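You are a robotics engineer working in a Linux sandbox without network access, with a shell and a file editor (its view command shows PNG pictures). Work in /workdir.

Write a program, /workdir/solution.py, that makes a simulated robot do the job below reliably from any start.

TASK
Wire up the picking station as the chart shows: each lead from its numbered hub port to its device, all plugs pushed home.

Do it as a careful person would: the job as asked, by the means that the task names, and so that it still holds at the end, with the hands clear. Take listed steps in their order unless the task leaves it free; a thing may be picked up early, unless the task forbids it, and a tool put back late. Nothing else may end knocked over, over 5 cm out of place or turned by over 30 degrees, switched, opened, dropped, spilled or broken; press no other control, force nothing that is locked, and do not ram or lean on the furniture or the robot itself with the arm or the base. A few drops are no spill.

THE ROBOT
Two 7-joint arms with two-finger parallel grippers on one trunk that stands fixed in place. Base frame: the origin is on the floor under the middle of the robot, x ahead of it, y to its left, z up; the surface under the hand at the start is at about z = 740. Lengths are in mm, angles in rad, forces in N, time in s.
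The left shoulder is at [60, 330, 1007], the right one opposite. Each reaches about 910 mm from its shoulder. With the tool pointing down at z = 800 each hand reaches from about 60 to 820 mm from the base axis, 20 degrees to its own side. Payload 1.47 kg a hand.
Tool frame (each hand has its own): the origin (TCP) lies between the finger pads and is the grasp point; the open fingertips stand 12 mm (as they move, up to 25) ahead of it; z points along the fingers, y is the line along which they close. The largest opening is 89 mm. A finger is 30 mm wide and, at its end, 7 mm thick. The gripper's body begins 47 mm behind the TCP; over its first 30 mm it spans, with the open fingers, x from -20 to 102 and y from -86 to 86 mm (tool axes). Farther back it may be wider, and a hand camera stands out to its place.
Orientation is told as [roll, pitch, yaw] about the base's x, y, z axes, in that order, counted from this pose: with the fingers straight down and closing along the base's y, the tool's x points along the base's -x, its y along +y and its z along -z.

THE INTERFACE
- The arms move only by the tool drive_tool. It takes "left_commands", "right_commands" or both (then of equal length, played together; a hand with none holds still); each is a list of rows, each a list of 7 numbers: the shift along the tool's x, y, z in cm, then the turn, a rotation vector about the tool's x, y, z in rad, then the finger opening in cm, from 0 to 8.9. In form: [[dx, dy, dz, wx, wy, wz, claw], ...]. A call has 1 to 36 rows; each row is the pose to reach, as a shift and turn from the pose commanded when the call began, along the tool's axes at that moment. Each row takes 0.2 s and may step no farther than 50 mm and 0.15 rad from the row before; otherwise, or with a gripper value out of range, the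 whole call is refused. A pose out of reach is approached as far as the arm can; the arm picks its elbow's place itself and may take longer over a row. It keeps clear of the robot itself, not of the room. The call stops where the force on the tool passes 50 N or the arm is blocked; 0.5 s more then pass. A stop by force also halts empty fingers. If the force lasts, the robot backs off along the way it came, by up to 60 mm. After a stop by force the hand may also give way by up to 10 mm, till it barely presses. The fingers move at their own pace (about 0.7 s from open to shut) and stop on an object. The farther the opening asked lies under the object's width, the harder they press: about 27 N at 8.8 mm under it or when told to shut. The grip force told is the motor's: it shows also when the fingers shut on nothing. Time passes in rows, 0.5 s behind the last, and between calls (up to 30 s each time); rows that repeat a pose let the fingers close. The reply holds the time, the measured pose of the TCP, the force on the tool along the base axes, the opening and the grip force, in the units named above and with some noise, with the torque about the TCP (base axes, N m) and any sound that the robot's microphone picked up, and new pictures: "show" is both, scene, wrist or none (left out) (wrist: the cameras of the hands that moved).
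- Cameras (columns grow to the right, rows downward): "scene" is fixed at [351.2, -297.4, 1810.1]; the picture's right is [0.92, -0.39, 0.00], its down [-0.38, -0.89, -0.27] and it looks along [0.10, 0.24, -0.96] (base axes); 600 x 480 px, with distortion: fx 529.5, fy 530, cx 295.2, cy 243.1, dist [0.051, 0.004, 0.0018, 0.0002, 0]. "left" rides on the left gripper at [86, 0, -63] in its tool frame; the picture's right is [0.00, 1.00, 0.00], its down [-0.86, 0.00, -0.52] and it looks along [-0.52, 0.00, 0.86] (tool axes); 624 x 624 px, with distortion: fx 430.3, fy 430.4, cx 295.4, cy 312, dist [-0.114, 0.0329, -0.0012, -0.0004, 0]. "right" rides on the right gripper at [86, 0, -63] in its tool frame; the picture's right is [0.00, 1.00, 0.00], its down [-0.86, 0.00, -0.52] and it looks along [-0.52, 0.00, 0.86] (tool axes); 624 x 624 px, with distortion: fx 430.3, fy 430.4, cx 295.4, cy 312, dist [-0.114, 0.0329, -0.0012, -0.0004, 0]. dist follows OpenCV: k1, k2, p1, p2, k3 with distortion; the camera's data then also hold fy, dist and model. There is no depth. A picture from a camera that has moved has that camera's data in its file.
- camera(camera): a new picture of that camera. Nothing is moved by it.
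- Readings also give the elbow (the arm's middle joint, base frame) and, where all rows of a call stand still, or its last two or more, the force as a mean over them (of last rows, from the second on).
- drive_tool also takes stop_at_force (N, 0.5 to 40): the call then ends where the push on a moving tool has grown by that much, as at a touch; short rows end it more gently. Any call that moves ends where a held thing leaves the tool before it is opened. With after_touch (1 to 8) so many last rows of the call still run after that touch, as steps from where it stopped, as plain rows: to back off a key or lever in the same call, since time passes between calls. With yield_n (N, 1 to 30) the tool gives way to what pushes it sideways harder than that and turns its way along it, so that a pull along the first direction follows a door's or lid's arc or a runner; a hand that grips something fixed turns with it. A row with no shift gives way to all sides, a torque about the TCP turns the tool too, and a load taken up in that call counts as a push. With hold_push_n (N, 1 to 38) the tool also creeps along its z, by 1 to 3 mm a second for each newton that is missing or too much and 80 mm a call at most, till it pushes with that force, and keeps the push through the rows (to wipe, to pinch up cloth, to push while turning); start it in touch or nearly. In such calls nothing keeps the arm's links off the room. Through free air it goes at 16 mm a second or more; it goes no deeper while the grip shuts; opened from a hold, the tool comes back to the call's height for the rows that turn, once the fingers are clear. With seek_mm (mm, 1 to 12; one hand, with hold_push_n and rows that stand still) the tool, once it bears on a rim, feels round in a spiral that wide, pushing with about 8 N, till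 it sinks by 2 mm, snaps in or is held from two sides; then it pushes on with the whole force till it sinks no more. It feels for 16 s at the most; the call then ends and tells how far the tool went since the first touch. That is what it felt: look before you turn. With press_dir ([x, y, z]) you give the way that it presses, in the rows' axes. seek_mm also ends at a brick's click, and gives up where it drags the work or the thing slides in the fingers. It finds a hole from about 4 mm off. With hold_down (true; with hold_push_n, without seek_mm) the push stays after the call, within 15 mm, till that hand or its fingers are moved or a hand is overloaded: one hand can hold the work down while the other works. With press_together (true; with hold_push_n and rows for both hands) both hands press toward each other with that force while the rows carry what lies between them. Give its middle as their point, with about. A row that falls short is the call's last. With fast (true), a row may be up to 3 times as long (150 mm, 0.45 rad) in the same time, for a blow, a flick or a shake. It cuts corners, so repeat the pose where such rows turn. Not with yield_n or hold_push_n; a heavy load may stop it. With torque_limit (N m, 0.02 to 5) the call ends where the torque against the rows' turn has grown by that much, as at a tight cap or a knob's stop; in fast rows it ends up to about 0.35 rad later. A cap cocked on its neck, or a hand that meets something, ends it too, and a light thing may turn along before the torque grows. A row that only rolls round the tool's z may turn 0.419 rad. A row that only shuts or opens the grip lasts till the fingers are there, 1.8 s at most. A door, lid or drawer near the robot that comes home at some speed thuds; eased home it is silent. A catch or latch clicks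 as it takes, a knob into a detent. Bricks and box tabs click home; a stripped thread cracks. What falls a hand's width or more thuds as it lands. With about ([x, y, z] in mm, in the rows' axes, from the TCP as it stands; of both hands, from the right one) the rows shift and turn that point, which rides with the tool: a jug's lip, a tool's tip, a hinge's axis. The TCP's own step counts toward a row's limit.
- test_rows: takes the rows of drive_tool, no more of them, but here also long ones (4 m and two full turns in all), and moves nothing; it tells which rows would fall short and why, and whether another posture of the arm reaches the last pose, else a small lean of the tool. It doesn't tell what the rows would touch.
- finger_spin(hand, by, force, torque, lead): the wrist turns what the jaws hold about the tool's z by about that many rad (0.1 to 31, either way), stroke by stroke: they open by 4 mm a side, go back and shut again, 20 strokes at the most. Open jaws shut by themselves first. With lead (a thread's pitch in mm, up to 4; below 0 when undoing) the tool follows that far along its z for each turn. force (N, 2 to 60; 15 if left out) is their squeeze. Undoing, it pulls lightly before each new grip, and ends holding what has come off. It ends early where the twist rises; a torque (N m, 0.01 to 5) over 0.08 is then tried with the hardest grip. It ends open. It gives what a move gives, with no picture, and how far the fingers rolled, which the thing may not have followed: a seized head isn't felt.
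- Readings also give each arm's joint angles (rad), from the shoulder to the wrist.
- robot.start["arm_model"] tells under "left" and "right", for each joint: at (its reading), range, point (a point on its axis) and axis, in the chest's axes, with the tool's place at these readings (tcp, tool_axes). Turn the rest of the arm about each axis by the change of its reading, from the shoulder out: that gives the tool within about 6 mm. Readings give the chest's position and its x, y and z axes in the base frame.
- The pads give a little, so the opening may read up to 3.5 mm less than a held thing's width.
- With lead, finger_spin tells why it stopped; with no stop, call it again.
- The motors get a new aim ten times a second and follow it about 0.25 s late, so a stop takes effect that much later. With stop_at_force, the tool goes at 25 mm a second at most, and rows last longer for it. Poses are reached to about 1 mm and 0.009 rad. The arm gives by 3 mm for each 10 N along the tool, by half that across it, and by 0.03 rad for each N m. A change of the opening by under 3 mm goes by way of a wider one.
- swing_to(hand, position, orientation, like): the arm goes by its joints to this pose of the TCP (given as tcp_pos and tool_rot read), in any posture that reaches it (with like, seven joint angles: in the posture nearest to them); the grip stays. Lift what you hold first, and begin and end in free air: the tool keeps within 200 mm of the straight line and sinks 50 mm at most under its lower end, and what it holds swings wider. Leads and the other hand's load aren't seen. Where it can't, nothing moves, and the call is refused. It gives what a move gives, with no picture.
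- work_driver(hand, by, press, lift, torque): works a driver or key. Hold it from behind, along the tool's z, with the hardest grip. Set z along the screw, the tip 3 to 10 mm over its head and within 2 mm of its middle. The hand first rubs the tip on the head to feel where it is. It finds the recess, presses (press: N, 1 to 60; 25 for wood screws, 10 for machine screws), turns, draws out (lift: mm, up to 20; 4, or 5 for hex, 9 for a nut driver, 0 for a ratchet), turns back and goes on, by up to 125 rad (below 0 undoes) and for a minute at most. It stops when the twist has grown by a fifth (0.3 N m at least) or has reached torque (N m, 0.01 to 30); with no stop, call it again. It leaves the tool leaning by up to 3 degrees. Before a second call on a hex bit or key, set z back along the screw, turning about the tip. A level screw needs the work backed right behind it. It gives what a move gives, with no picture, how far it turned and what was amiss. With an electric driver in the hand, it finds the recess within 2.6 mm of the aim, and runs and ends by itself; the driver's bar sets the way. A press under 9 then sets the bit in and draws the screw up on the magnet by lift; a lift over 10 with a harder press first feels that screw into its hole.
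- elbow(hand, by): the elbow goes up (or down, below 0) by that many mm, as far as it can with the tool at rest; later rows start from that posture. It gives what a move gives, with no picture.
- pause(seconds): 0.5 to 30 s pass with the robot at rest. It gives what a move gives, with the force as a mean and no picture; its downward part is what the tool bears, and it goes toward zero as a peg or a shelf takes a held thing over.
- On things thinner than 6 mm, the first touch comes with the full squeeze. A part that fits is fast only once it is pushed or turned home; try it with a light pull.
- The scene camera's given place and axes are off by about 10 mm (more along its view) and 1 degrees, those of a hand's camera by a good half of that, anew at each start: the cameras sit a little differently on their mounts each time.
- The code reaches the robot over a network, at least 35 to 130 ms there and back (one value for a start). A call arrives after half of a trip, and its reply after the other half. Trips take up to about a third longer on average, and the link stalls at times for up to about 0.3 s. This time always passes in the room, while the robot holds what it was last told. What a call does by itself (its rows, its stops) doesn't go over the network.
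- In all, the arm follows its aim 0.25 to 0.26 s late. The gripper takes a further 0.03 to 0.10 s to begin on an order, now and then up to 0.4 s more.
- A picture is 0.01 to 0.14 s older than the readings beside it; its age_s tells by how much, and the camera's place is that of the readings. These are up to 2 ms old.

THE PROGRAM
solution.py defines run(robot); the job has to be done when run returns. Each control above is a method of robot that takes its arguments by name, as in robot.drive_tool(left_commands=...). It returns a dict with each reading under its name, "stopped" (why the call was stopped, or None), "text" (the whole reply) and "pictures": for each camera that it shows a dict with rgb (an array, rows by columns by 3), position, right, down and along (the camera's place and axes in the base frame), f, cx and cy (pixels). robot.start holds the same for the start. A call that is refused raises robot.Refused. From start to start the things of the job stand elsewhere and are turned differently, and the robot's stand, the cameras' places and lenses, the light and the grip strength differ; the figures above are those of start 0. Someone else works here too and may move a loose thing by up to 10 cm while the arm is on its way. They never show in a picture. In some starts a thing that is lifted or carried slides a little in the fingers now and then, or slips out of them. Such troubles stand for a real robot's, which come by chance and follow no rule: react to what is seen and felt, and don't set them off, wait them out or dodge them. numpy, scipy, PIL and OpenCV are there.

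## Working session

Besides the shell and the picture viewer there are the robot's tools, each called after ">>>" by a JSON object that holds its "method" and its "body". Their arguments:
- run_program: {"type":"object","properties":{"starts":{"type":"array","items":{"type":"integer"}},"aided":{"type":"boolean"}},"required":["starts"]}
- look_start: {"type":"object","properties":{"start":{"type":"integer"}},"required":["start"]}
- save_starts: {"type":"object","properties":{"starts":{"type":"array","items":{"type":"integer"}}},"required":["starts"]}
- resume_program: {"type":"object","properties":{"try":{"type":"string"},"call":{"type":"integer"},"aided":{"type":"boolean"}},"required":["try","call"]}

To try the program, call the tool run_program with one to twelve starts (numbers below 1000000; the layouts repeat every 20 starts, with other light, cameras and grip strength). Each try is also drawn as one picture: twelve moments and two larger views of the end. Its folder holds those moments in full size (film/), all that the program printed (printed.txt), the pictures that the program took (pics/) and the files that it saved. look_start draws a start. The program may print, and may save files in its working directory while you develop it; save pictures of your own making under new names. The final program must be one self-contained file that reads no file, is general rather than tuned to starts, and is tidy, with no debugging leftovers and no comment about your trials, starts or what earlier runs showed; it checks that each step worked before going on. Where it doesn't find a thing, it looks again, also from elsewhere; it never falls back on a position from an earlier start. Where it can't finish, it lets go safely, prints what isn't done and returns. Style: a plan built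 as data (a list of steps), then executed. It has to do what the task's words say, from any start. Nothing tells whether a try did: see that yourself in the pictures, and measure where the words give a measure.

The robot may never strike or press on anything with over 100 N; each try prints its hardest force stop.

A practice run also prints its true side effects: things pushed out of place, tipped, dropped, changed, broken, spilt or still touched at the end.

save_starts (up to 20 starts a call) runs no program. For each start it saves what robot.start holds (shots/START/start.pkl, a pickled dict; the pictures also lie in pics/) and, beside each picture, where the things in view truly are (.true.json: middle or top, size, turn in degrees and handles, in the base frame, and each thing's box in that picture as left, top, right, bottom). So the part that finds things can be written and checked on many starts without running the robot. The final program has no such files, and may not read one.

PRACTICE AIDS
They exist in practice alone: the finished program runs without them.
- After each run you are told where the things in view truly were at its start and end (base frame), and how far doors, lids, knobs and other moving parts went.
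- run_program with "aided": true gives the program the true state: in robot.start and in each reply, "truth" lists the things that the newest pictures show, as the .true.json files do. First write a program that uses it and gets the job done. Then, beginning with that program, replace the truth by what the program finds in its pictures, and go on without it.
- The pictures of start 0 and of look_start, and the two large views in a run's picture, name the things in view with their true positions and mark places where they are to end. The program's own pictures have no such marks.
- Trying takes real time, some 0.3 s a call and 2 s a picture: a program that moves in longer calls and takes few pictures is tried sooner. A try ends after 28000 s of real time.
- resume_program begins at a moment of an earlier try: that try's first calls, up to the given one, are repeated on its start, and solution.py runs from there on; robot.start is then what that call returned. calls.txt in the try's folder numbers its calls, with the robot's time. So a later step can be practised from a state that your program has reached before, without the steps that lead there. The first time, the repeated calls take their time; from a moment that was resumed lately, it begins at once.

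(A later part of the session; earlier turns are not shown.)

```bash
cd /workdir/dev; cat p3_hand.py
```

```text
# ---------------------------------------------------------------- moving a hand

class Hand:
    """One arm with its gripper and camera. Its yaw counts on past half a turn, as the wrist is wound."""

    def __init__(self, robot, side):
        self.robot, self.side = robot, side
        self.sign = 1 if side == "left" else -1
        self.shoulder = SHOULDER * [1, self.sign, 1]
        self.mount = np.zeros(6)
        self.opening = WIDE_OPEN
        self.read(robot.start)
        self.aim = self.pose  # the pose that the arm is taken to be commanded to

    def call(self, control, **arguments):
        try:
            return getattr(self.robot, control)(**arguments)
        except self.robot.Refused as refusal:
            raise Trouble(f"the robot refused {control}: {refusal}") from None

    def read(self, reply):
        self.joints = np.array(reply[f"{self.side}_joint angles"])
        self.pose = np.r_[reply[f"{self.side}_tcp_pos"], reply[f"{self.side}_tool_rot"]]
        wound = self.middle_yaw(self.pose) + self.sign * self.joints[6]
        self.pose[5] = wound + wrap(self.pose[5] - wound)
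        self.width = reply[f"{self.side}_width"]
        self.force = np.array(reply.get(f"{self.side}_mean force", reply[f"{self.side}_force"]))
        return reply

    def middle_yaw(self, pose):
        return bearing(pose[:3] - self.shoulder) + self.sign * WRIST_MIDDLE

    def span(self, pose):
        """From the shoulder to the wrist's centre, with the hand at this pose."""
        up = turn(pose[3:])[:, 2]
        span = pose[:3] + WRIST_BACK * up - self.shoulder
        across = span - (span @ up) * up
        return span - WRIST_ASIDE * across / np.linalg.norm(across)

    def reaches(self, pose):
        return (FULL_SPAN[0] < np.linalg.norm(self.span(pose)) < FULL_SPAN[1]
                and abs(wrap(pose[5] - self.middle_yaw(pose))) < WRIST_PLAY)

    def carries(self, start, end):
        """Whether the hand gets from one pose to the other without turning the long way round."""
        return self.reaches(start) and self.reaches(end) and abs(self.wound(end)[5] - self.wound(start)[5]) < 3.6

    def strain(self, pose):
        """Grows with the way to the pose, and steeply where the arm is folded, stretched out or near the other."""
        span = np.linalg.norm(self.span(pose))
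        return span / 300 + abs(span - np.clip(span, *EASY_SPAN)) / 10 + max(-self.sign * pose[1] - 180, 0) / 15

    def within_reach(self, pose):
        span = self.span(pose)
        length = np.linalg.norm(span)
        return pose + np.r_[span * (np.clip(length, *EASY_SPAN) / length - 1), 0, 0, 0]

    def wound(self, pose):
        """The same pose, with the yaw that the wrist can get to."""
        middle = self.middle_yaw(pose)
        return np.r_[pose[:5], middle + wrap(pose[5] - middle)]

    def drive(self, poses, show="none", **options):
        axes = turn(self.aim[3:]) @ TOOL_AXES
        rows = [[*((pose[:3] - self.aim[:3]) @ axes / 10).tolist(),
                 *Rotation.from_matrix(axes.T @ turn(pose[3:]) @ TOOL_AXES).as_rotvec().tolist(),
                 self.opening / 10] for pose in poses]
        reply = self.read(self.call("drive_tool", **{f"{self.side}_commands": rows}, show=show, **options))
        arrived = not reply["stopped"] and self.is_at(poses[-1], 2.0)
        self.aim = 0.55 * poses[-1] + 0.45 * self.pose if arrived else self.pose
        return reply

    def move(self, *targets, step=40.0, hold=0, show="none", **options):
        """Go through the targets in straight lines. Returns the last reply; a stop ends the move."""
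        while True:
            poses = [self.aim]
            for target in map(self.wound, targets):
                change = target - poses[-1]
                count = int(max(np.linalg.norm(change[:3]) / step, np.linalg.norm(change[3:]) / 0.13)) + 1
                poses += list(np.linspace(poses[-1], target, count + 1)[1:])
            poses = poses[1:]
            too_far = (i for i, pose in enumerate(poses) if i == 36 - hold or abs(pose[5] - self.pose[5]) > 2.8)
            count = next(too_far, None)
            if count is None:
                return self.drive(poses + poses[-1:] * hold, show, **options)
            reply = self.drive(poses[:count], **options)
            if reply["stopped"] or not self.is_at(poses[count - 1], 15):
                return reply
            targets = poses[count:]

    def is_at(self, pose, within=4.0):
        error = pose - self.pose
        return np.linalg.norm(error[:3]) < within and np.abs(wrap(error[3:])).max() < 0.02 + 0.008 * within

    def go(self, *targets, within=4.0, **options):
        """Like move, but the hand has to arrive."""
        stopped = self.move(*targets, **options)["stopped"]
        if not stopped and not self.is_at(targets[-1], within) and self.is_at(targets[-1], 15):
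            stopped = self.move(targets[-1], **options)["stopped"]
        if stopped or not self.is_at(targets[-1], within):
            raise Trouble(f"the {self.side} hand did not get to {targets[-1].round(2)}: {stopped or 'out of reach'}")

    def settle(self, pose):
        for _ in range(2):
            if not self.is_at(pose, 1.0):
                self.go(pose, hold=1)

    def grip(self, opening, show="none"):
        self.opening = opening
        return self.drive([self.aim] * 2, show)

    def give_way(self, by):
        """Follow the pull of a cable that has caught on the fingers, till it slackens."""
        for _ in range(3):
            pull = np.linalg.norm(self.force[:2])
            if pull > 2.5:
                print("  give way", self.force)  # DEV
                self.move(self.pose + np.r_[by * self.force[:2] / pull, 0, 0, 0, 0], step=6, hold=3, stop_at_force=4)

    def rise(self, height):
        """Lift the empty hand gently. If a cable clings to the fingers, give it slack and rise out of its reach."""
        for options in [{"stop_at_force": 4}] * 6 + [{"step": 2}]:
            target = at_height(self.pose, TABLE_LEVEL + height)
            if self.pose[2] > target[2] - 10 or not self.move(target, hold=2, **options)["stopped"]:
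                return
            print("  clings", self.pose, self.force)  # DEV
            self.give_way(30)
            height = ABOVE_LEADS

    def swing(self, pose, joints):
        """Go to the pose by the joints, into the posture that is nearest to these angles."""
        self.read(self.call("swing_to", hand=self.side, position=pose[:3].tolist(),
                            orientation=wrap(pose[3:]).tolist(), like=joints.tolist()))
        self.aim = self.pose

    def route(self, target):
        """The corners of a way to the target that stays above the station."""
        level = TABLE_LEVEL + TRAVEL_HEIGHT
        rise = [at_height(self.pose, level)] if self.pose[2] < level - 30 else []
        arrive = [at_height(target, level)] if target[2] < level - 30 else []
        return [*rise, *arrive, target]

    def approach(self, target):
        """Come down to the target from above, and stand exactly there."""
        self.go(*self.route(at_height(target, TABLE_LEVEL + TRAVEL_HEIGHT)), within=25)
        self.go(target, step=10, hold=1, stop_at_force=10)
        self.settle(target)

    def look(self, pose):
        """Take a picture from this pose, or from as near to it as the arm gets."""
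        reply = self.move(*self.route(self.within_reach(pose)), hold=1, show="wrist")
        if reply["stopped"]:
            raise Trouble(f"the {self.side} hand met something: {reply['stopped']}")
        return self.view(reply)

    def view(self, reply=None):
        """The hand camera's picture in the reply, or else a new one."""
        if not reply or self.side not in reply.get("pictures", {}):
            reply = self.call("camera", camera=self.side)
        return View(reply["pictures"][self.side], self.mount)


# ---------------------------------------------------------------- choosing a grip

def gripper_shell(opening):
    """Points on the outside of the fingers, the gripper's body, the camera and the wrist, in the hand's frame."""
    z = np.arange(-FINGER_TIP, 76, 5)
    half_x = np.interp(z, [35, 47], [FINGER_HALF + 0.5, 22])
    half_y = np.interp(z, [-25, -10, 10, 20, 50], [*(opening / 2 + np.array([7, 13, 17, 34])), 67])
    sides = [np.c_[a * half_x, b * half_y, z] for a in (-1, 1) for b in (-1, 0, 1)]
    x = np.arange(-124.0, -20, 6)
    underside = np.interp(x, [-124, -106, -70, -20], [70, 42, 63, 85])
    camera = [np.c_[x, np.full(len(x), y), underside] for y in (-25, 0, 25)]
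    return np.concatenate([*sides, *camera, lattice((-45, 45), (-60, 60), (110, 150, 200, 250))])


def plug_points(colour):
    length, width, height = TIPS[colour]
    return np.r_[lattice(np.linspace(-1, 1, 12), np.linspace(-1, 1, 8), (0, 1)) * BODY,
                 lattice(np.arange(0, length + 1, 2) + BODY[0], (-width / 2, 0, width / 2), [height / 2]),
                 lattice(np.arange(BOOT_END, -BODY[0], 2), (-3, 0, 3), [3])]


def solid_clutter(plugs):
    """Points on these plugs, and the cost of each: if it is between or under the fingers, and if they brush it."""
    points = np.concatenate([np.zeros((0, 3))] + [place(plug.pose, plug_points(plug.colour)) for plug in plugs])
    return points, np.full((len(points), 2), 5.0)


def clutter_around(plug, views, others, station):
    """As solid_clutter, together with the cables near the plug: the places coloured in all the views."""
    grid = lattice(np.arange(-55, 36, 2.5), np.arange(-44, 45, 2), (4, 11, 15, 20, 26, 33, 41, 50))
    points = place(np.r_[plug.pose[:2], station.table, 0, 0, plug.pose[5]], grid)
    labels = np.array([view.label_at(view.project(points)[0]) for view in views])
    taken = np.zeros(len(points), bool)
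    x, y, _ = unplace(unrolled(plug.pose), points).T
    for colour, label in LABEL.items():
        shown = (labels > BARE).all(0) & ((labels == label).sum(0) >= 2)
        if colour == plug.colour:
            shown &= np.abs(y) > np.where(x > -BODY[0] - 3, BODY[1] + 2.5, 5.5)
        elif colour == "white":  # metal tips look white too
            shown &= (np.abs(y) > BODY[1]) | (x < BODY[0] - 3)
        taken |= shown
    solid, costs = solid_clutter(others)
    return np.r_[points[taken], solid], np.r_[np.where(grid[taken, 2:] < 5, [0.08, 0.02], [0.6, 0.06]), costs]


@dataclass(frozen=True)
class Hold:
    """A way to hold a plug."""
    part: str
    spot: tuple    # of the fingers' middle, along the plug and across it
    opening: float
    depths: tuple  # the least and the most that the fingertips go past the plug's axis
    cost: float


HOLDS = (
    Hold("sides", (-6.5, 0), PLUG_OPENING, (-1.5, 4.0), 0.0),
    Hold("sides", (-6.5, 0), 22, (-1.5, 4.0), 0.3),
    Hold("sides", (-6.5, 0), PLUG_OPENING, (-1.5, 1.2), 0.0),
    Hold("sides", (-6.5, 0), 22, (-1.5, 1.2), 0.3),
    Hold("sides", (8, 0), PLUG_OPENING, (-1.5, 4.0), 0.5),
    Hold("sides", (17, 0), 23, (-1.5, 1.2), 1.5),
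    Hold("boot", (-31, 0), 12, (2.0, 5.5), 1.0),
)
TILTS = lattice((0, 0.2, -0.2, 0.35, -0.35), (0, 0.17, 0.32, -0.17))  # roll and pitch of the hand
END_HOLDS = tuple(Hold("ends", (4, across), 50, (0.0, 5.7), 0.0) for across in (19.2, -19.2))  # with the fingers' edges
END_TILTS = lattice((0, 0.08, -0.08), (0, 0.17, 0.25, 0.32, -0.17, -0.25, -0.32))
WIDTHS = {"sides": (11.5, 22.0), "boot": (3.0, 9.5), "ends": (25.0, 43.0)}
SQUARE_GRIP = 18.3  # the most that the fingers stand apart when they lie flat on a plug's sides


@dataclass
class Grip:
    hand: Hand
    hold: Hold
    pose: np.ndarray
    spot: np.ndarray  # the plug's pose
    cost: float

    def held(self, plug, hand_pose):
        """Where the plug sits in the hand once the fingers have shut on it."""
        held = compose(invert(hand_pose), unrolled(plug.pose))
        if self.hold.part == "sides":
            return np.array([held[0], 0, held[2], 0, held[4], np.pi * round(held[5] / np.pi)])
        return held

    def plugs_in(self, plug, seat, station):
        """Whether the plug can go into this seat held like this."""
        if self.hold.part != "sides":
            return False
        grasp = invert(self.held(plug, self.pose))
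        poses = [compose(pose, grasp) for pose in np.linspace(before_socket(seat, plug.colour), seat, 3)]
        shell = gripper_shell(PLUG_OPENING)
        return all(self.hand.carries(self.pose, pose) and station.clearance(place(pose, shell)) > 2 for pose in poses)

    def likeness(self, other):
        """1 for the same grip, falling to 0 for one that differs clearly."""
        change = self.pose - other.pose
        distance = np.r_[change[:3] / 20, wrap(change[3:]) / 0.5]
        return np.exp(-distance @ distance) * (1 if self.hand is other.hand else 0.5)


def unrolled(pose):
    return pose * [1, 1, 1, 0, 1, 1]


def before_socket(seat, colour, gap=5.0):
    return compose(seat, np.array([-TIPS[colour][0] - gap, 0, 0, 0, 0, 0]))


def off_the_table(pose, opening, station):
    """The hand's pose, raised as far as the gripper needs to stay above the table."""
    return lifted(pose, max(station.table + 0.8 - place(pose, gripper_shell(opening))[:, 2].min(), 0))


def backed_off(pose, by):
    return np.r_[place(pose, [0, 0, by]), pose[3:]]


def grips_for(plug, hands, clutter, station):
    """The ways to take the plug from above, the best first."""
    points, costs = clutter
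    grips = []
    ways = [*itertools.product(HOLDS, TILTS, (np.pi, 0)),
            *itertools.product(END_HOLDS, END_TILTS, (np.pi / 2, -np.pi / 2))]
    for hold, tilt, facing in ways:
        shell = gripper_shell(hold.opening)
        pose = compose(unrolled(plug.pose), np.array([*hold.spot, 0, 0, 0, facing]))
        pose[3:5] = np.clip(pose[3:5], -0.5, 0.5) + tilt
        rise = turn(pose[3:])[2]
        room = pose[2] - station.table - 0.8 - np.abs(rise[:2]) @ [FINGER_HALF, hold.opening / 2 + 7]
        depth = min(hold.depths[1], room / rise[2])
        bite = depth + (hold.part == "boot") * 12 * np.cos(facing) * np.sin(tilt[1])
        if bite < max(hold.depths[0], 10.5 * abs(tilt[0]) - 4.1):
            continue
        pose = backed_off(pose, FINGER_TIP - depth)
        if min(station.clearance(place(backed_off(pose, by), shell)) for by in (0, 20)) < 3:
            continue
        x, y, z = unplace(pose, points).T
        outside = np.abs(y) - hold.opening / 2
        met = ((np.abs(x) < FINGER_HALF + (-1.5 if hold.part == "ends" else 1.5)) & (z > -FINGER_TIP - 0.5)
               & (outside < np.interp(z, [-25, -10, 10, 20], [9, 15, 19, 36])))
        crowding = np.where(outside < 6, *costs.T)[met].sum()
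        cost = crowding + hold.cost + 0.5 * (facing == 0) + np.abs(tilt) @ [3, 2] + 0.05 * (4 - depth)
        cost += 3.5 * (hold.part == "ends" and not station.corners(plug.pose))
        grips += [Grip(hand, hold, pose, plug.pose, cost + hand.strain(pose))
                  for hand in hands if hand.reaches(pose)]
    return sorted(grips, key=lambda grip: grip.cost)


def free_spots(plug, view, station, begun):
    """Poses near the plug at which it would lie in the open and clear of the begun leads, the best first."""
    headings = np.r_[plug.pose[5], station.heading + np.array([-1.5, 0, 1.5])]
    shifts = lattice(np.arange(-160, 161, 10), np.arange(-160, 161, 10), headings)
    poses = np.zeros((len(shifts), 6))
    poses[:, :2], poses[:, 2], poses[:, 5] = plug.pose[:2] + shifts[:, :2], station.table + BODY[2], shifts[:, 2]
    footprint = place_all(poses, lattice(np.arange(-26, 27, 4), np.arange(-28, 29, 4), [-3]))
    labels = view.label_at(view.project(footprint)[0])
    vacated = (np.abs(unplace(plug.pose, footprint)[..., :2] - [-12, 0]) < [42, 11]).all(-1)
    taken = np.where(labels == HIDDEN, 0.15, labels > HIDDEN) * ~vacated
    ahead = station.in_front(poses[:, :3])
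    tethers = np.linalg.norm([poses[:, :3] - station.seat(socket)[:3] for socket in CHART[plug.colour]], axis=-1)
    cost = (30 * taken.mean(1) + np.maximum(85 - ahead, 0) / 10 + np.maximum(ahead - BENCH_DEPTH + 55, 0) / 6
            + np.maximum(tethers.max(0) - CABLE_LENGTH + 30, 0) / 20
            + np.linalg.norm(shifts[:, :2], axis=1) / 100 + np.abs(wrap(poses[:, 5] - plug.pose[5])) / 2)
    ways = np.linspace(plug.pose[:3], poses[:, :3], 50, axis=1)
    cost += 3 * view.shows_other_lead(ways - [0, 0, BODY[2] - CABLE_RADIUS], plug.colour).any(1)
    if plug.colour not in begun:  # leads that are wired before it sweep the table near the sockets
        cost += np.maximum(station.in_front(plug.pose[:3]) - ahead, 0) / 25
    for colour in begun - {plug.colour}:
        cost += np.interp(station.beside_loop(colour, poses[:, :3]), [0, 1.05, 1.12, 1.3], [10, 6, 1.5, 0])
    for twin in twins_beside(plug, view, station):
        x, y, _ = (twin.pose[:3] - poses[:, :3]).T
        apart = np.sign(plug.to_the_left(twin.pose)) * (y * np.cos(poses[:, 5]) - x * np.sin(poses[:, 5]))
        before = station.in_front(twin.pose[:3])
        after = before + 0.6 * (ahead - station.in_front(plug.pose[:3]))
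        cost += np.clip(38 - apart, 0, 60) / 12
        cost += np.abs(after - np.clip(after, ELBOW_ROOM, max(BENCH_DEPTH - 50, before))) / 8
        swung = station.in_front(place_all(poses, unplace(plug.pose, [twin.pose[:3]]))[:, 0])
        cost += np.maximum(swung - BENCH_DEPTH + 30, 0) / 4
    return poses[cost.argsort()]


@dataclass
class Tug:
    hand: Hand
    first: np.ndarray  # the hand's pose where it pinches the cable
    last: np.ndarray
    cost: float


def tugs_for(cable, crossing, colour, view, hands, station):
    """The ways to pinch a cable behind a crossing, so many mm along it, and draw its plug through."""
    fingers = lattice(np.arange(-18, 19, 3), np.arange(-21, 22, 3), (0, 18, 36))
    shell = gripper_shell(CABLE_OPENING)
    tethered = station.in_front(cable[-1]) < BODY[0]  # then the last stretch hangs in the air
    tugs = []
    for at in range(crossing + 30, min(crossing + 150, len(cable) - (170 if tethered else 90)), 8):
        pinch = np.r_[cable[at], 0, 0, bearing(cable[at + 10] - cable[at - 10])]
        doubled = (np.abs(unplace(pinch, np.r_[cable[:at - 30], cable[at + 30:]])[:, :2]) < 18).all(1).any()
        for swerve, short, turning in lattice(np.arange(-1.2, 1.3, 0.3), (0, 30, 60), (0, 1)):
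            line = np.r_[cable[crossing], 0, 0, bearing(cable[at] - cable[crossing]) + swerve]
            drawn, end = place(line, [[45 - short, 0, 0], [at + 45 - short, 0, 0]])
            way = np.linspace(pinch, np.r_[end, 0, 0, pinch[5] + turning * wrap(line[5] - pinch[5])], 8)
            carried = place(way[-1], unplace(pinch, cable[at:at + 1] if tethered else cable[at:]))
            if station.in_front(end) < 60 or station.in_front(carried).max() > BENCH_DEPTH - 55:
                continue
            crowding = view.shows_other_lead(place_all(way, fingers), colour).mean(1)
            taut = tethered * np.linalg.norm(end - cable[-1]) - (len(cable) - at - 50)
            cramped = np.maximum(ELBOW_ROOM + 10 - station.in_front([drawn, cable[at], carried[-1]]), 0)
            cost = (80 * crowding[0] + 30 * crowding.mean() + 5 * doubled + abs(swerve) + short / 20 + turning
                    + at / 60 + max(taut, 0) / 8 + cramped @ [0.05, 0.15, 0.05])
            for facing, hand in itertools.product((0, HALF_TURN), hands):
                first = at_height(way[0] + facing, station.table + FINGER_TIP + 0.6)
                last = at_height(way[-1] + facing, first[2] + 14)
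                if hand.carries(first, last) and min(station.clearance(place(p, shell)) for p in (first, last)) > 5:
                    tugs.append(Tug(hand, first, last, cost + hand.strain(first) + hand.strain(last)))
    return tugs
```

```bash
cd /workdir/dev; sed -n 1,300p p4_job.py
```

```text
# ---------------------------------------------------------------- the steps

SEARCH_POSES = ((330, 70, 1020, 0, -0.3, 0), (280, 160, 1020, 0, -0.4, 0), (430, 120, 1000, 0, -0.3, 0))
CALIBRATION_POSES = (  # of the left hand, in the station's frame
    (-130, 70, 100, 0, -0.45, 0.1), (-75, 110, 130, 0.4, 0.05, 0.2), (-120, 300, 105, 0, -0.4, 0.3),
    (-90, 230, 110, -0.3, -0.1, 1.1), (-90, 100, 108, -0.42, 0, 1.57),
    (-90, 70, 108, 0.42, 0, -1.57), (-90, 200, 110, 0.35, -0.1, -1.3),
)
CLOSE_LOOKS = (  # of the hand, from the plug: away from the camera, sideways, up
    (-10, 55, 115), (55, 0, 115), (-10, -55, 115),
)
DETOUR = 4.0     # cost of laying a plug down first
ATTEMPTS = 5     # for each socket and stage
TUGS = 3         # for each step
CROWDED, HOPELESS = 14.0, 80.0  # costs of a grip
EASY_TUG = 8.0   # cost of a tug that is tried before any grip has failed
ROUNDS = 4
CARRY_HEIGHT = 100.0
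PUSH = 18.0
TIPPING_ROLL = 0.95  # that lays a plug flat which stands on its edge


class Job:
    def __init__(self, robot):
        self.robot = robot
        self.hands = [Hand(robot, "left"), Hand(robot, "right")]
        self.station = None
        self.seated = {}     # socket: colour
        self.last_left = {}  # colour: how far to the left its loose plugs were last seen
        self.laid = {}       # colour: the spot where a plug was laid aside, and its socket
        self.first = {}      # colour: the socket to begin with
        self.begun = set()   # the leads whose wiring has begun
        self.failed = []     # grips that did not work in this step
        self.pinched = []    # where cables were tugged in this step
        self.tipping = itertools.cycle((TIPPING_ROLL, -TIPPING_ROLL))
        self.inspected = False

    # ------------------------------------------------------------ getting about

    def rest(self, hand):
        """Bring an arm to its side, into its usual posture."""
        pose = mirrored(REST, hand.sign)
        if not hand.is_at(pose, 30):
            hand.move(*hand.route(pose))
        if not hand.is_at(pose, 30) or np.abs(hand.joints - REST_JOINTS).max() > 0.9:
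            print("  swing", hand.side, hand.pose, hand.joints)  # DEV
            if hand.pose[2] < pose[2] - 80:
                hand.move(at_height(hand.pose, pose[2] - 80))
            if hand.pose[2] < TABLE_LEVEL + 90:
                raise Trouble(f"the {hand.side} hand does not come up from the table")
            hand.swing(pose, REST_JOINTS)

    def use(self, hand):
        """Get the other arm out of this one's way, and unwind this one if its shoulder is twisted far."""
        for other in self.hands:
            if other is not hand:
                self.rest(other)
        if np.abs(hand.joints[[0, 2]]).max() > 2:
            self.rest(hand)
        return hand

    def hand_for(self, pose):
        return self.use(min(self.hands, key=lambda hand: np.linalg.norm(hand.span(pose))))

    def see(self, hand, pose):
        """A labelled picture from this pose, without the plugs that are home."""
        view = hand.look(pose).classify(self.station)
        for socket, colour in self.seated.items():
            corners = lattice((BOOT_END - 2, BODY[0]), (-11.5, 11.5), (-9.5, 9.5))
            view.hide(place(self.station.seat(socket), corners), colour)
        return view

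    def withdraw(self, height=TRAVEL_HEIGHT - 20):
        """Let go of whatever a hand holds near the table, and lift the hands clear."""
        for hand in self.hands:
            if hand.opening == 0:
                if hand.width > 1:
                    low = at_height(hand.pose, TABLE_LEVEL + FINGER_TIP + 6)
                    hand.move(off_the_table(low, PLUG_OPENING, self.station), step=5, stop_at_force=3)
                hand.give_way(12)
                hand.grip(max(PLUG_OPENING, hand.width + 6))
            hand.rise(height)

    def park(self):
        self.withdraw(ABOVE_LEADS)
        for hand in self.hands:
            self.rest(hand)

    def recover(self, trouble):
        print(trouble)
        try:
            self.park()
        except Trouble as further:
            print(further)

    # ------------------------------------------------------------ the station

    def measure_station(self):
        for hand in self.hands:
            hand.mount = np.zeros(6)
        self.find_station()
        self.calibrate()

    def find_station(self):
        views = (hand.view(self.robot.start) for hand in self.hands if self.station is None)
        further = (self.use(hand).look(mirrored(pose, hand.sign)) for hand in self.hands for pose in SEARCH_POSES)
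        for view in itertools.chain(views, further):
            matched, station = recognise_station(view)
            print("station", matched)  # DEV
            if matched > 5.5:
                self.station = station
                return
        raise Trouble("the row of sockets was not found")

    def calibrate(self):
        """Measure the station and both cameras' mounts from close pictures of the sockets."""
        shots = []
        for hand in self.hands:
            self.use(hand)
            for pose in CALIBRATION_POSES:
                picture = hand.look(self.station.pose_at(*mirrored(pose, hand.sign))).picture
                shots.append((hand.side, picture, dark_holes(picture["rgb"])))
        frontal = shots[::len(CALIBRATION_POSES)]
        for chosen, within, leeway in ((frontal, 22, 3), (shots, 16, 10), (shots, 8, 10)):
            self.fit_station(chosen, within, leeway=leeway)
        self.station = Station(*self.station.pose[:2], self.feel_table(), self.station.heading)
        if self.fit_station(shots, 3, leeway=0.15, wobble=0.07) > 0.6:
            raise Trouble("the sockets do not lie as expected")

    def fit_station(self, shots, within, **leeways):
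        mounts = {hand.side: hand.mount for hand in self.hands}
        sightings = [(side, picture, match_holes(View(picture, mounts[side]), holes, self.station, within))
                     for side, picture, holes in shots]
        if any(np.mean([len(pairs) for side, _, pairs in sightings if side == own]) < 1.5 for own in mounts):
            raise Trouble("too few sockets were seen from close by")
        sightings = [sighting for sighting in sightings if sighting[2]]
        self.station, mounts, error = adjust(self.station, mounts, sightings, **leeways)
        print("calibration", self.station.pose * [1, 1, 1, 0, 0, 1000], round(error, 2), *[m * [1, 1, 1, 1e3, 1e3, 1e3] for m in mounts.values()], [len(s[2]) for s in sightings])  # DEV
        for hand in self.hands:
            hand.mount = mounts[hand.side]
        return error

    def feel_table(self):
        """Touch a bare spot with the fingertips. Returns the table's level."""
        view = self.overview(-250)
        spots = place(self.station.pose, lattice(np.arange(-170, -79, 10), np.arange(-400, -99, 10), [0]))
        patch = lattice(*[np.arange(-32, 33, 2)] * 2, [0])
        taken = (view.label_at(view.project(spots[:, None] + patch)[0]) != BARE).sum(1)
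        for spot in spots[taken.argsort()[:40:15]]:
            touch = np.r_[spot + [0, 0, FINGER_TIP], 0, 0, -np.pi / 2]
            hand = self.hand_for(touch)
            hand.opening = PLUG_OPENING
            hand.approach(lifted(touch, 20))
            stopped = hand.move(lifted(touch, -6), step=1.5, hold=2, stop_at_force=3)["stopped"]
            level = hand.pose[2] - FINGER_TIP
            print("  table", level, hand.force, hand.pose)  # DEV
            self.withdraw()
            if stopped and abs(level - self.station.table) < 2.5:
                return level
        raise Trouble("the table was not felt where it was seen")

    # ------------------------------------------------------------ finding loose plugs

    def overview(self, left, ahead=70, up=260):
        """Look out over the table from above the sockets."""
        pose = self.station.pose_at(-ahead, left, up, yaw=np.pi)
        hand = self.hand_for(pose)
        hand.opening = WIDE_OPEN
        return self.see(hand, pose)

    def sightings(self, colour):
        """Yield (plugs, view) for each overview that shows loose plugs of this colour, doubtful ones late."""
        first = self.last_left.get(colour, midway(colour))
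        lefts = [first, *sorted((-400, -200, 0, 200, 400), key=lambda left: abs(left - first))]
        for ahead, up in ((70, 260), (170, 200)):
            doubtful = []
            for left in lefts:
                view = self.overview(left, ahead, up)
                plugs = find_plugs(view, colour, self.station)
                seen_at = self.station.local(plugs[0].pose[:3])[1] if plugs else left
                if abs(seen_at - left) > 150:
                    view = self.overview(np.clip(seen_at, -400, 400), ahead, up)
                    plugs = find_plugs(view, colour, self.station)
                self.report("overview", plugs, view)  # DEV
                if plugs and min(map(self.doubt, plugs)) < DOUBTFUL:
                    yield plugs, view
                elif plugs:
                    doubtful.append((plugs, view))
            yield from sorted(doubtful, key=lambda sighting: min(map(self.doubt, sighting[0])))

    def doubt(self, plug):
        """A plug's misfit, and more for each grip that failed at its place."""
        return plug.misfit + 0.07 * sum(plug.gap(grip.spot) < 10 for grip in self.failed)

    def examine(self, plug):
        """Measure a plug from close by. Returns it with the clutter around it, or None if it is not there."""
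        hand = self.hand_for(np.r_[plug.pose[:2], self.station.table + 60, 0, 0, 0])
        hand.opening = PLUG_OPENING
        yaw = hand.middle_yaw(plug.pose)
        yaw += np.clip(wrap(plug.pose[5] + np.pi - yaw), -2.1, 2.1)
        views, corners = [], place(plug.pose, BODY_CORNERS)
        for offset in CLOSE_LOOKS:
            pose = compose(np.r_[plug.pose[:2], self.station.table, 0, 0, yaw], np.r_[offset, 0, 0, 0])
            for _ in range(12):
                if self.station.hides(corners[self.station.in_front(corners) > 2], place(pose, CAMERA)).any():
                    pose[:3] -= 7 * self.station.inward
            while self.station.clearance(place(pose, gripper_shell(hand.opening))) < 15:
                pose[:3] += [0, 0, 8] - 2 * self.station.inward
            views.append(self.see(hand, pose))
        fits = [fit for colour in CHART for fit in measure_plugs(views, colour, self.station, plug.pose)]
        self.report("close", fits, views[-1])  # DEV
        own = [fit for fit in fits if fit.colour == plug.colour and fit.gap(plug.pose) < 45]
        if not own:
            return None
        plug = min(own, key=lambda fit: fit.misfit + max(fit.gap(plug.pose) - 10, 0) / 100)
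        others = [fit for fit in fits if fit.gap(plug.pose) > 12 or fit.colour not in (plug.colour, "white")]
        return plug, clutter_around(plug, views, others + self.seated_plugs(), self.station)

    def seated_plugs(self):
        return [Plug(colour, self.station.seat(socket), 0.0) for socket, colour in self.seated.items()]

    def open_sockets(self, colour):
        return sorted((socket for socket in CHART[colour] if socket not in self.seated), key=SOCKETS.get)

    def drag(self, plug, socket):
        """From 1, where a loose lead would be dragged along behind this plug, to -1, where it would unfold."""
        loose = len(self.open_sockets(plug.colour)) == 2
        return loose * np.sin(plug.pose[5] - self.station.heading) * np.sign(SOCKETS[socket] - midway(plug.colour))

    def pair_off(self, plugs):
        """Give each plug of a lead an open socket, so that the lead's legs do not cross."""
        colour = plugs[0].colour
        sockets = self.open_sockets(colour)
        plugs = sorted((plug for plug in plugs if plug.misfit < plugs[0].misfit + 0.2), key=self.doubt)
        if len(sockets) < 2:
            return [(plug, sockets[0]) for plug in plugs]
        spot, socket = self.laid.get(colour, (None, None))
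        if socket and min(plug.gap(spot) for plug in plugs) < 35:
            plugs.sort(key=lambda plug: plug.gap(spot))
            sockets.sort(key=lambda other: other != socket)
        elif len(plugs) < 2:
            sockets.sort(key=lambda other: self.drag(plugs[0], other))
        elif plugs[0].to_the_left(plugs[1].pose) < plugs[1].to_the_left(plugs[0].pose):
            plugs.reverse()
        return list(zip(plugs, sockets))

    def locate(self, colour, sockets):
        """Find a loose plug for one of these sockets, the handier of two: it, its clutter, its socket and an overview."""
        def effort(pair):
            plug, socket = pair
            clutter = solid_clutter([other for other in plugs if other is not plug])
            cost = self.choose_grip(plug, clutter, socket, DETOUR)[0] + 2.2 * self.drag(*pair) + 12 * self.doubt(plug)
            ahead = self.station.in_front(plug.pose[:3])
            return cost + ahead / 80 - max(ELBOW_ROOM - 20 - ahead, 0) / 4 - 20 * (socket == self.first.get(colour))

        for plugs, view in self.sightings(colour):
            for plug, socket in sorted(self.pair_off(plugs), key=effort):
                found = socket in sockets and self.examine(plug)
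                if found:
                    self.last_left[colour] = self.station.local(found[0].pose[:3])[1]
                    return (*found, socket, view)
        return None

    def in_the_way(self, colour):
        """Like locate, for a plug of another lead that lies where this lead is going to hang."""
        def distance(pair):
            return self.station.beside_loop(colour, pair[0].pose[:3])

        view = self.overview(midway(colour))
        leads = [find_plugs(view, other, self.station) for other in CHART if other != colour and self.open_sockets(other)]
        self.report("room", sum(leads, []), view)  # DEV
        for plug, socket in sorted((pair for plugs in leads if plugs for pair in self.pair_off(plugs)), key=distance):
            found = self.doubt(plug) < DOUBTFUL and distance((plug, socket)) < 1.05 and self.examine(plug)
            if found:
                return (*found, socket, view)
        return None

    def follow(self, plug, view):
        """The course of this plug's lead, or None, with the overview that shows it."""
        ends = [self.station.seat(socket) for socket in CHART[plug.colour] if socket in self.seated]
        ends += [twin.pose for twin in find_plugs(view, plug.colour, self.station) if twin.gap(plug.pose) > 13.5]
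        if not ends:
            return None, view
        cable = follow_cable(view, plug, ends[0], self.station)
        if cable is None:
            lefts = self.station.local([plug.pose[:3], place(plug.pose, [-220, 0, 0]), ends[0][:3]])[:, 1]
            view = self.overview(np.clip((lefts.min() + lefts.max()) / 2, -400, 400), up=310)
            cable = follow_cable(view, plug, ends[0], self.station)
        return cable, view

    # ------------------------------------------------------------ handling loose plugs

    def choose_grip(self, plug, clutter, socket, detour):
        """The least cost, its grip, and whether the plug is to go straight into the socket with that grip."""
        seat = self.station.seat(socket)
        best = (np.inf, None, False)
        for grip in grips_for(plug, self.hands, clutter, self.station):
            cost = grip.cost + 1.5 * sum(map(grip.likeness, self.failed))
            if cost + detour < best[0]:
                best = (cost + detour, grip, False)
```

```bash
cd /workdir/dev; sed -n 301,600p p4_job.py; cat p5_dev.py; cat res.py; cat lg.sh
```

```text
            cost += grip.hand.strain(seat)
            if cost < best[0] and grip.plugs_in(plug, seat, self.station):
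                best = (cost, grip, True)
        return best

    def pick(self, plug, grip):
        """Shut the fingers on the plug. Returns its pose in the hand."""
        hand = self.use(grip.hand)
        hand.opening = grip.hold.opening
        hand.approach(backed_off(grip.pose, 20))
        stopped = hand.move(grip.pose, step=5, hold=1, stop_at_force=6)["stopped"]
        if not stopped and not hand.is_at(grip.pose, 2.5):
            hand.move(grip.pose, hold=1, stop_at_force=4)
        if not hand.is_at(grip.pose, 2.5):
            raise Trouble("the fingers did not get down beside the plug")
        hand.settle(grip.pose)
        hand.grip(0)
        print("  gripped", hand.pose - hand.wound(grip.pose), hand.width, hand.force)  # DEV
        least, most = WIDTHS[grip.hold.part]
        if not least < hand.width < most:
            width = hand.width
            hand.grip(grip.hold.opening)
            raise Trouble(f"the fingers shut to {width:.0f} mm, not on the plug's {grip.hold.part}")
        held = grip.held(plug, hand.pose)
        if grip.hold.part == "sides" and hand.width > SQUARE_GRIP:  # off the table, the plug turns flat to the fingers
            hand.move(lifted(hand.pose, 10), step=5, hold=3, stop_at_force=6)
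            print("  squared", hand.width)  # DEV
        return held

    def carry(self, hand, target, level):
        """Bring the hand with its plug over the target, at this level or above, without tugging at the cable."""
        width, shell = hand.width, gripper_shell(PLUG_OPENING)
        way = np.linspace(hand.pose, hand.wound(target), 20)
        while level < TABLE_LEVEL + TRAVEL_HEIGHT and any(
                self.station.clearance(place(at_height(pose, level), shell)) < 4 for pose in way):
            level += 10
        hand.go(at_height(hand.pose, level), at_height(target, level), step=15, hold=1, stop_at_force=6)
        if hand.width < min(width, 2 * BODY[1]) - 2:
            raise Trouble("the plug slipped out of the fingers")

    def put_down(self, hand, target, opening):
        """Carry the held plug low to where the hand is at the target, and let go."""
        self.carry(hand, target, max(hand.pose[2], target[2] + 25))
        hand.move(lifted(target, 8), step=10, stop_at_force=4)
        hand.move(target, step=3, stop_at_force=3)
        hand.grip(opening)
        hand.move(backed_off(hand.pose, 18), step=6, stop_at_force=6)

    def lay_aside(self, plug, grip, held, socket, view, roll):
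        """Lay the held plug down in the open, rolled by so much, where it can be taken for its socket."""
        hand, seat = grip.hand, self.station.seat(socket)
        opening = min(grip.hold.opening, hand.width + 8)
        for spot in free_spots(plug, view, self.station, self.begun)[:1000]:
            target = off_the_table(compose(spot + [0, 0, 0, roll, 0, 0], invert(held)), opening, self.station)
            handy = any(other.carries(compose(spot, HALF_TURN), compose(seat, HALF_TURN)) for other in self.hands)
            if (handy and hand.carries(grip.pose, target)
                    and self.station.clearance(place(target, gripper_shell(opening))) > 5):
                print("  lay aside at", self.station.local(spot[:3]), spot[5], roll)  # DEV
                self.laid[plug.colour] = spot, socket
                return self.put_down(hand, target, opening)
        raise Trouble("there is no free place to lay the plug")

    def slide_out(self, plug, grip):
        """Slide the held plug away from the station. The fingers push the lead's other plug along."""
        by = ELBOW_ROOM - self.station.in_front(plug.pose[:3])
        grip.hand.move(lifted(grip.pose, 1) - np.r_[by * self.station.inward, 0, 0, 0], step=5, stop_at_force=5)
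        grip.hand.grip(grip.hold.opening)
        grip.hand.move(backed_off(grip.hand.pose, 18), step=6, stop_at_force=6)

    def tug(self, colour, courses, view, limit=np.inf):
        """Draw a plug back past the crossing on one of these courses. Returns whether there was a way to do it."""
        tugs = [tug for course in courses for tug in tugs_for(*course, colour, view, self.hands, self.station)
                if tug.cost < limit and all(np.linalg.norm(tug.first[:2] - spot) > 20 for spot in self.pinched)]
        if not tugs or len(self.pinched) >= TUGS:
            return False
        best = min(tugs, key=lambda tug: tug.cost)
        hand, first, last = best.hand, best.first, best.last
        self.pinched.append(first[:2])
        print("  tug", round(best.cost, 1), hand.side, self.station.local(first[:3]), self.station.local(last[:3]), first[5])  # DEV
        self.use(hand).opening = CABLE_OPENING
        hand.approach(lifted(first, 20))
        hand.move(first, step=5, hold=1, stop_at_force=4)
        hand.grip(0)
        print("  pinched", hand.pose - hand.wound(first), hand.width, hand.force)  # DEV
        if hand.width > 1:
            hand.move(at_height(first, last[2]), last, step=8, stop_at_force=5)
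        print("  tugged", hand.pose - hand.wound(last), hand.width, hand.force)  # DEV
        self.withdraw(ABOVE_LEADS)
        return True

    def draw_out(self, plug, view):
        """Draw a plug that the fingers do not get at into the open by its cable. Returns whether that was tried."""
        cable, view = self.follow(plug, view)
        print("  draw out", cable is not None)  # DEV
        return cable is not None and self.tug(plug.colour, [(cable, 45)], view)

    def threads(self, plug, view):
        """Where this lead is threaded through a finished one: pairs of a course and the crossing, and their overview."""
        colour = plug.colour
        finished = [other for other in CHART if not self.open_sockets(other) and (
            side_by_side(colour, other) or self.failed and self.station.beside_loop(other, plug.pose[:3]) < 0.85)]
        cable, view = self.follow(plug, view) if finished else (None, view)
        if finished: print("  followed", CALLS[0], None if cable is None else {other: passes_under(view, cable, other, self.station) for other in CHART if other != colour and passes_under(view, cable, other, self.station)}, round(follow_cable.cost, 1))  # DEV
        courses = () if cable is None else (cable, cable[::-1])[:len(self.open_sockets(colour))]
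        passes = [(course, passes_under(view, course, other, self.station)) for course in courses for other in finished]
        return [(course, crossings[0]) for course, crossings in passes if len(crossings) % 2], view

    def unthread(self, plug, socket, view):
        """Draw a threaded lead back out, or else begin at its socket near the crossing. Returns whether to look again."""
        threads, view = self.threads(plug, view)
        if not threads:
            return False
        if self.tug(plug.colour, threads, view, np.inf if self.failed else EASY_TUG):
            return True
        course, crossing = threads[0]
        left = self.station.local(course[crossing])[1]
        planned = self.first.get(plug.colour, socket)
        self.first[plug.colour] = min(self.open_sockets(plug.colour), key=lambda other: abs(SOCKETS[other] - left))
        print("  first", self.first)  # DEV
        return self.first[plug.colour] != planned

    # ------------------------------------------------------------ sockets

    def push_home(self, hand, home):
        """Push the held plug in, till the hand is at home or past it. Returns whether the plug snapped in."""
        reply = hand.move(home + np.r_[10 * self.station.inward, 0, 0, 0], step=1.5, hold=2, stop_at_force=PUSH)
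        print("  pushed", hand.pose - hand.wound(home), hand.force, reply.get("heard"), bool(reply["stopped"]))  # DEV
        if "snap" not in reply.get("heard", "") and reply["stopped"] and hand.width > WIDTHS["sides"][0]:
            direction = self.station.inward @ turn(hand.pose[3:]) @ TOOL_AXES
            reply = hand.drive([hand.aim] * 3, hold_push_n=PUSH, seek_mm=4, press_dir=direction.tolist())
            print("  sought", hand.pose - hand.wound(home), hand.force, reply.get("heard"), reply["stopped"])  # DEV
        return "snap" in reply.get("heard", "") and (home - hand.pose)[:3] @ self.station.inward < 5

    def plug_in(self, plug, grip, held, socket):
        """Take the held plug to its socket and push it home. If that fails, put it back."""
        hand, seat = grip.hand, self.station.seat(socket)
        ready = compose(before_socket(seat, plug.colour), invert(held))
        level = self.station.table + CARRY_HEIGHT
        try:
            self.carry(hand, ready, level)
            hand.go(ready, step=10, hold=1, stop_at_force=6)
            hand.settle(ready)
            if not self.push_home(hand, compose(seat, invert(held))):
                hand.move(ready, step=5)
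                hand.move(at_height(ready, level), step=15, stop_at_force=6)
                raise Trouble(f"the plug did not go into {socket}")
        except Trouble:
            if hand.width > WIDTHS["sides"][0]:
                self.put_down(hand, lifted(grip.pose, 2), grip.hold.opening)
            raise
        self.seated[socket] = plug.colour
        hand.grip(PLUG_OPENING)
        aside = unplace(seat, compose(hand.pose, held)[:3])[1]
        self.station = Station(*self.station.pose_at(0, 0.25 * np.clip(aside, -1.5, 1.5), 0)[[0, 1, 2, 5]])

    def handle(self, plug, clutter, socket, view, detour):
        """Plug a plug in, or lay it in the open if that costs less. Returns whether it was laid down."""
        cost, grip, direct = self.choose_grip(plug, clutter, socket, detour)
        if (not grip or grip.cost > CROWDED) and self.draw_out(plug, view):
            return False
        if not grip or grip.cost > HOPELESS:
            raise Trouble(f"no hand gets at the {plug.colour} plug")
        print("  grip", socket, grip.hand.side, grip.hold.part, grip.hold.spot, grip.hold.opening, grip.pose, round(grip.cost, 2), round(cost, 2), direct)  # DEV
        try:
            held = self.pick(plug, grip)
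            on_edge = grip.hold.part == "sides" and grip.hand.width < BODY[1] + BODY[2]
            roll = next(self.tipping) if on_edge and plug.colour in FLAT_TIPPED else 0
            direct = direct and not roll and grip.hand.width <= SQUARE_GRIP
            if direct:
                self.plug_in(plug, grip, held, socket)
            elif grip.hold.part == "ends" and self.station.corners(plug.pose):
                self.slide_out(plug, grip)
            else:
                self.lay_aside(plug, grip, held, socket, view, roll)
            self.withdraw()
        except Trouble as trouble:
            self.failed.append(grip)
            self.recover(f"{plug.colour} lead: {trouble}")
            return False
        return not direct

    def make_room(self, colour):
        """Move other leads' plugs out from where this lead is going to hang."""
        self.begun.add(colour)
        self.failed, self.pinched = [], []
        for _ in range(4):
            found = self.open_sockets(colour) and self.in_the_way(colour)
            if not found:
                return
            self.handle(*found, detour=0)

    def wire(self, colour, sockets):
        """Plug a lead into these sockets. The more often a plug was laid aside, the less that is preferred."""
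        self.failed, self.pinched = [], []
        detours = dict.fromkeys(sockets, DETOUR)
        for _ in range(ATTEMPTS * len(sockets)):
            if all(socket in self.seated for socket in sockets):
                return
            self.inspected = False
            found = self.locate(colour, sockets)
            if not found:
                raise Trouble(f"no loose {colour} plug was found")
            plug, _, socket, view = found
            if not self.unthread(plug, socket, view):
                twins = twins_beside(plug, view, self.station)  # one that lies against the station is drawn away first
                cramped = any(self.station.in_front(twin.pose[:3]) < ELBOW_ROOM / 2 for twin in twins)
                detours[socket] += 1.5 * self.handle(*found, detours[socket] - cramped * DETOUR)

    def press_again(self, socket, out):
        """Grip a plug that sticks out of its socket by so much and push it. Returns whether it is there."""
        pose = compose(self.station.seat(socket), np.array([-6.5 - out, 0, 0, 0, 0.17, np.pi]))
        pose = backed_off(pose, FINGER_TIP - 4)
        hand = self.hand_for(pose)
        hand.opening = PLUG_OPENING
        hand.approach(lifted(pose, 25))
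        hand.go(pose, step=5, hold=1, stop_at_force=5)
        hand.grip(0)
        there = hand.width > WIDTHS["sides"][0]
        if there:
            hand.move(pose + np.r_[(out + 8) * self.station.inward, 0, 0, 0], step=1.5, hold=2, stop_at_force=PUSH)
        print("  pressed again", socket, there, hand.pose - hand.wound(pose), hand.force)  # DEV
        hand.grip(PLUG_OPENING)
        self.withdraw()
        return there

    def inspect(self):
        """Look down on the sockets: press home what sticks out, and note what is missing."""
        if self.inspected:
            return
        checked = True
        for left in (295, 70, -70, -295):
            pose = self.station.pose_at(-85, left, 160, pitch=0.3, yaw=np.pi)
            hand = self.hand_for(pose)
            hand.opening = WIDE_OPEN
            view = hand.look(pose).classify(self.station)
            outs = {socket: sticks_out(view, colour, self.station.seat(socket)) for socket, colour in self.seated.items()
                    if abs(SOCKETS[socket] - left) < 100 and SOCKETS[socket] * left > 0}
            flush = min([out for out in outs.values() if out is not None] + [1.2])
            print("  inspect", outs, CALLS[0])  # DEV
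            for socket, out in outs.items():
                if out is not None and out < flush + 0.9:
                    continue
                checked = False
                try:
                    if not self.press_again(socket, out or 0):
                        del self.seated[socket]
                except Trouble as trouble:
                    self.recover(f"{socket}: {trouble}")
        self.inspected = checked

    def report(self, what, plugs, view):  # DEV
        print(f"  {what} #{CALLS[0]}", " ".join(f"{p.colour[:2]}{self.station.local(p.pose[:3]).round(1).tolist()}r{p.pose[3]:.2f}p{p.pose[4]:.2f}h{np.degrees(wrap(p.pose[5])):.0f}m{p.misfit:.2f}" for p in plugs))  # DEV


@dataclass(frozen=True)
class Step:
    name: str
    arguments: tuple = ()
    tries: int = 2
    vital: bool = False


def make_plan():
    """Measure the station, wire each lead and look the work over. Later rounds mend what is amiss."""
    wiring = []
    for colour, sockets in STAGES:
        if sockets == CHART[colour]:
            wiring.append(Step("make_room", (colour,)))
        wiring.append(Step("wire", (colour, sockets)))
    return [Step("measure_station", tries=3, vital=True), *(wiring + [Step("inspect")]) * ROUNDS, Step("park")]


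def execute(job, step):
    """Returns whether the step went through."""
    for _ in range(step.tries):
        try:
            dev_step(job, step.name, step.arguments)  # DEV
            getattr(job, step.name)(*step.arguments)
            return True
        except Trouble as trouble:
            job.recover(trouble)
    return False


def run(robot):
    robot = Recorder(robot)  # DEV
    job = Job(robot)
    plan = make_plan()
    plan = dev_plan(job, plan)  # DEV
    for step in plan:
        if not execute(job, step) and step.vital:
            break
    dev_step(job, "end", ())  # DEV
    if STEPS: return print("seated", job.seated)  # DEV
    for colour, sockets in CHART.items():
        for socket in sockets:
            if socket not in job.seated:
                print(f"Not done: the {colour} lead is not plugged into {socket}")


# ---- development only
import time as _time, json as _json
np.set_printoptions(precision=2, suppress=True, linewidth=220)
CALLS = [0]; LAST = [-1]
class Recorder:
    def __init__(self, robot):
        self.r = robot; self.start = robot.start; self.Refused = robot.Refused; self.t = robot.start["time_s"]; self.f = open("trace.txt", "w")
    def __getattr__(self, name):
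        def call(**kw):
            rep = getattr(self.r, name)(**kw); CALLS[0] += 1; self.t = rep.get("time_s", self.t)
            odd = [l for l in rep["text"].split("\n") if "reach" in l or "left the" in l or "slip" in l or "blocked" in l or "passes" in l or "over 50" in l]
            if odd: print("   !", CALLS[0], odd)
            if rep.get("heard"): print("   heard", CALLS[0], rep["heard"])
            side = "left" if "left_commands" in kw or kw.get("hand") == "left" or kw.get("camera") == "left" else "right"
            self.f.write(_json.dumps(dict(n=CALLS[0], name=name, side=side, rows=len(kw.get(side + "_commands", [])), opt={k: v for k, v in kw.items() if "commands" not in k},
                t=self.t, stopped=rep.get("stopped"), **{k[len(side) + 1:]: v for k, v in rep.items() if k.startswith(side + "_")}), default=lambda a: np.asarray(a).tolist()) + "\n"); self.f.flush()
            return rep
        return call
def dev_step(job, name, arguments):
    if name not in ("wire", "make_room") or job.open_sockets(arguments[0]): print(f"== {name} {arguments} call {CALLS[0]} t {job.robot.t}")
    LAST[0] = CALLS[0]
    if job.station is not None:
        with open("states.txt", "a") as f:
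            f.write(_json.dumps(dict(call=CALLS[0], step=[name, list(arguments)], station=[*job.station.pose[:3], job.station.heading], seated=job.seated, last_left=job.last_left, begun=list(job.begun), laid={c: [s.tolist(), k] for c, (s, k) in job.laid.items()},
                hands=[dict(mount=h.mount.tolist(), yaw=h.pose[5], opening=h.opening) for h in job.hands])) + "\n")
def dev_plan(job, plan):
    if RESUME:
        job.station = Station(*RESUME["station"]); job.seated = RESUME["seated"]; job.last_left = RESUME["last_left"]; CALLS[0] = RESUME["call"]; job.begun = set(RESUME["begun"]); job.laid = {c: (np.array(s), k) for c, (s, k) in RESUME["laid"].items()}
        for h, s in zip(job.hands, RESUME["hands"]):
            h.mount = np.array(s["mount"]); h.opening = s["opening"]
        if experiment:
            experiment(job); return []
        if PLAN: return [Step(p[0], tuple(p[1:])) for p in PLAN]
        plan = plan[_json.loads(_json.dumps([[p.name, p.arguments] for p in plan])).index(RESUME["step"]):]
    return plan[:STEPS] if STEPS else plan
"""res.py RUNPREFIX : short overview of oddities per run"""
import sys,glob,re,os
for d in sorted(glob.glob(f'/workdir/runs/{sys.argv[1]}*')):
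    L=open(d+'/printed.txt').read().split('\n')
    print('####',os.path.basename(d),[l for l in L if l.startswith('== end')])
    for l in L:
        s=l.strip()
        if not s or re.match(r'(==|overview|close|room|followed|gripped|calibration|station|table|swing|inspect|squared)',s): continue
        if re.match(r'heard \d+ snap$',s) or (s.startswith('pushed') and 'snap' in s) or (s.startswith('grip') and s.endswith('True') and float(s.split()[-3])<4): continue
        s=re.sub(r' +',' ',s); s=re.sub(r'stopped in row \d+ \(\w+ hand\): ','',s); s=re.sub(r'; the commanded pose.*','',s)
        print('  ',s[:170])
#!/bin/bash
# compact log
grep -v "heard .* snap" /workdir/runs/$1*/printed.txt | awk '!(($1=="grip") && $0==p){print} {p=$0}' | sed -E 's/ \[[-0-9., e]+, [-0-9., e]+\]$//; s/stopped in row 3 \((left|right) hand\): //; s/; the commanded pose.*//; s/r0.00p0.00//g; s/, 6.5\]/]/g; s/  +/ /g; s/hand out of reach, approached as far as the arm can: //' | cut -c1-${2:-190}
```

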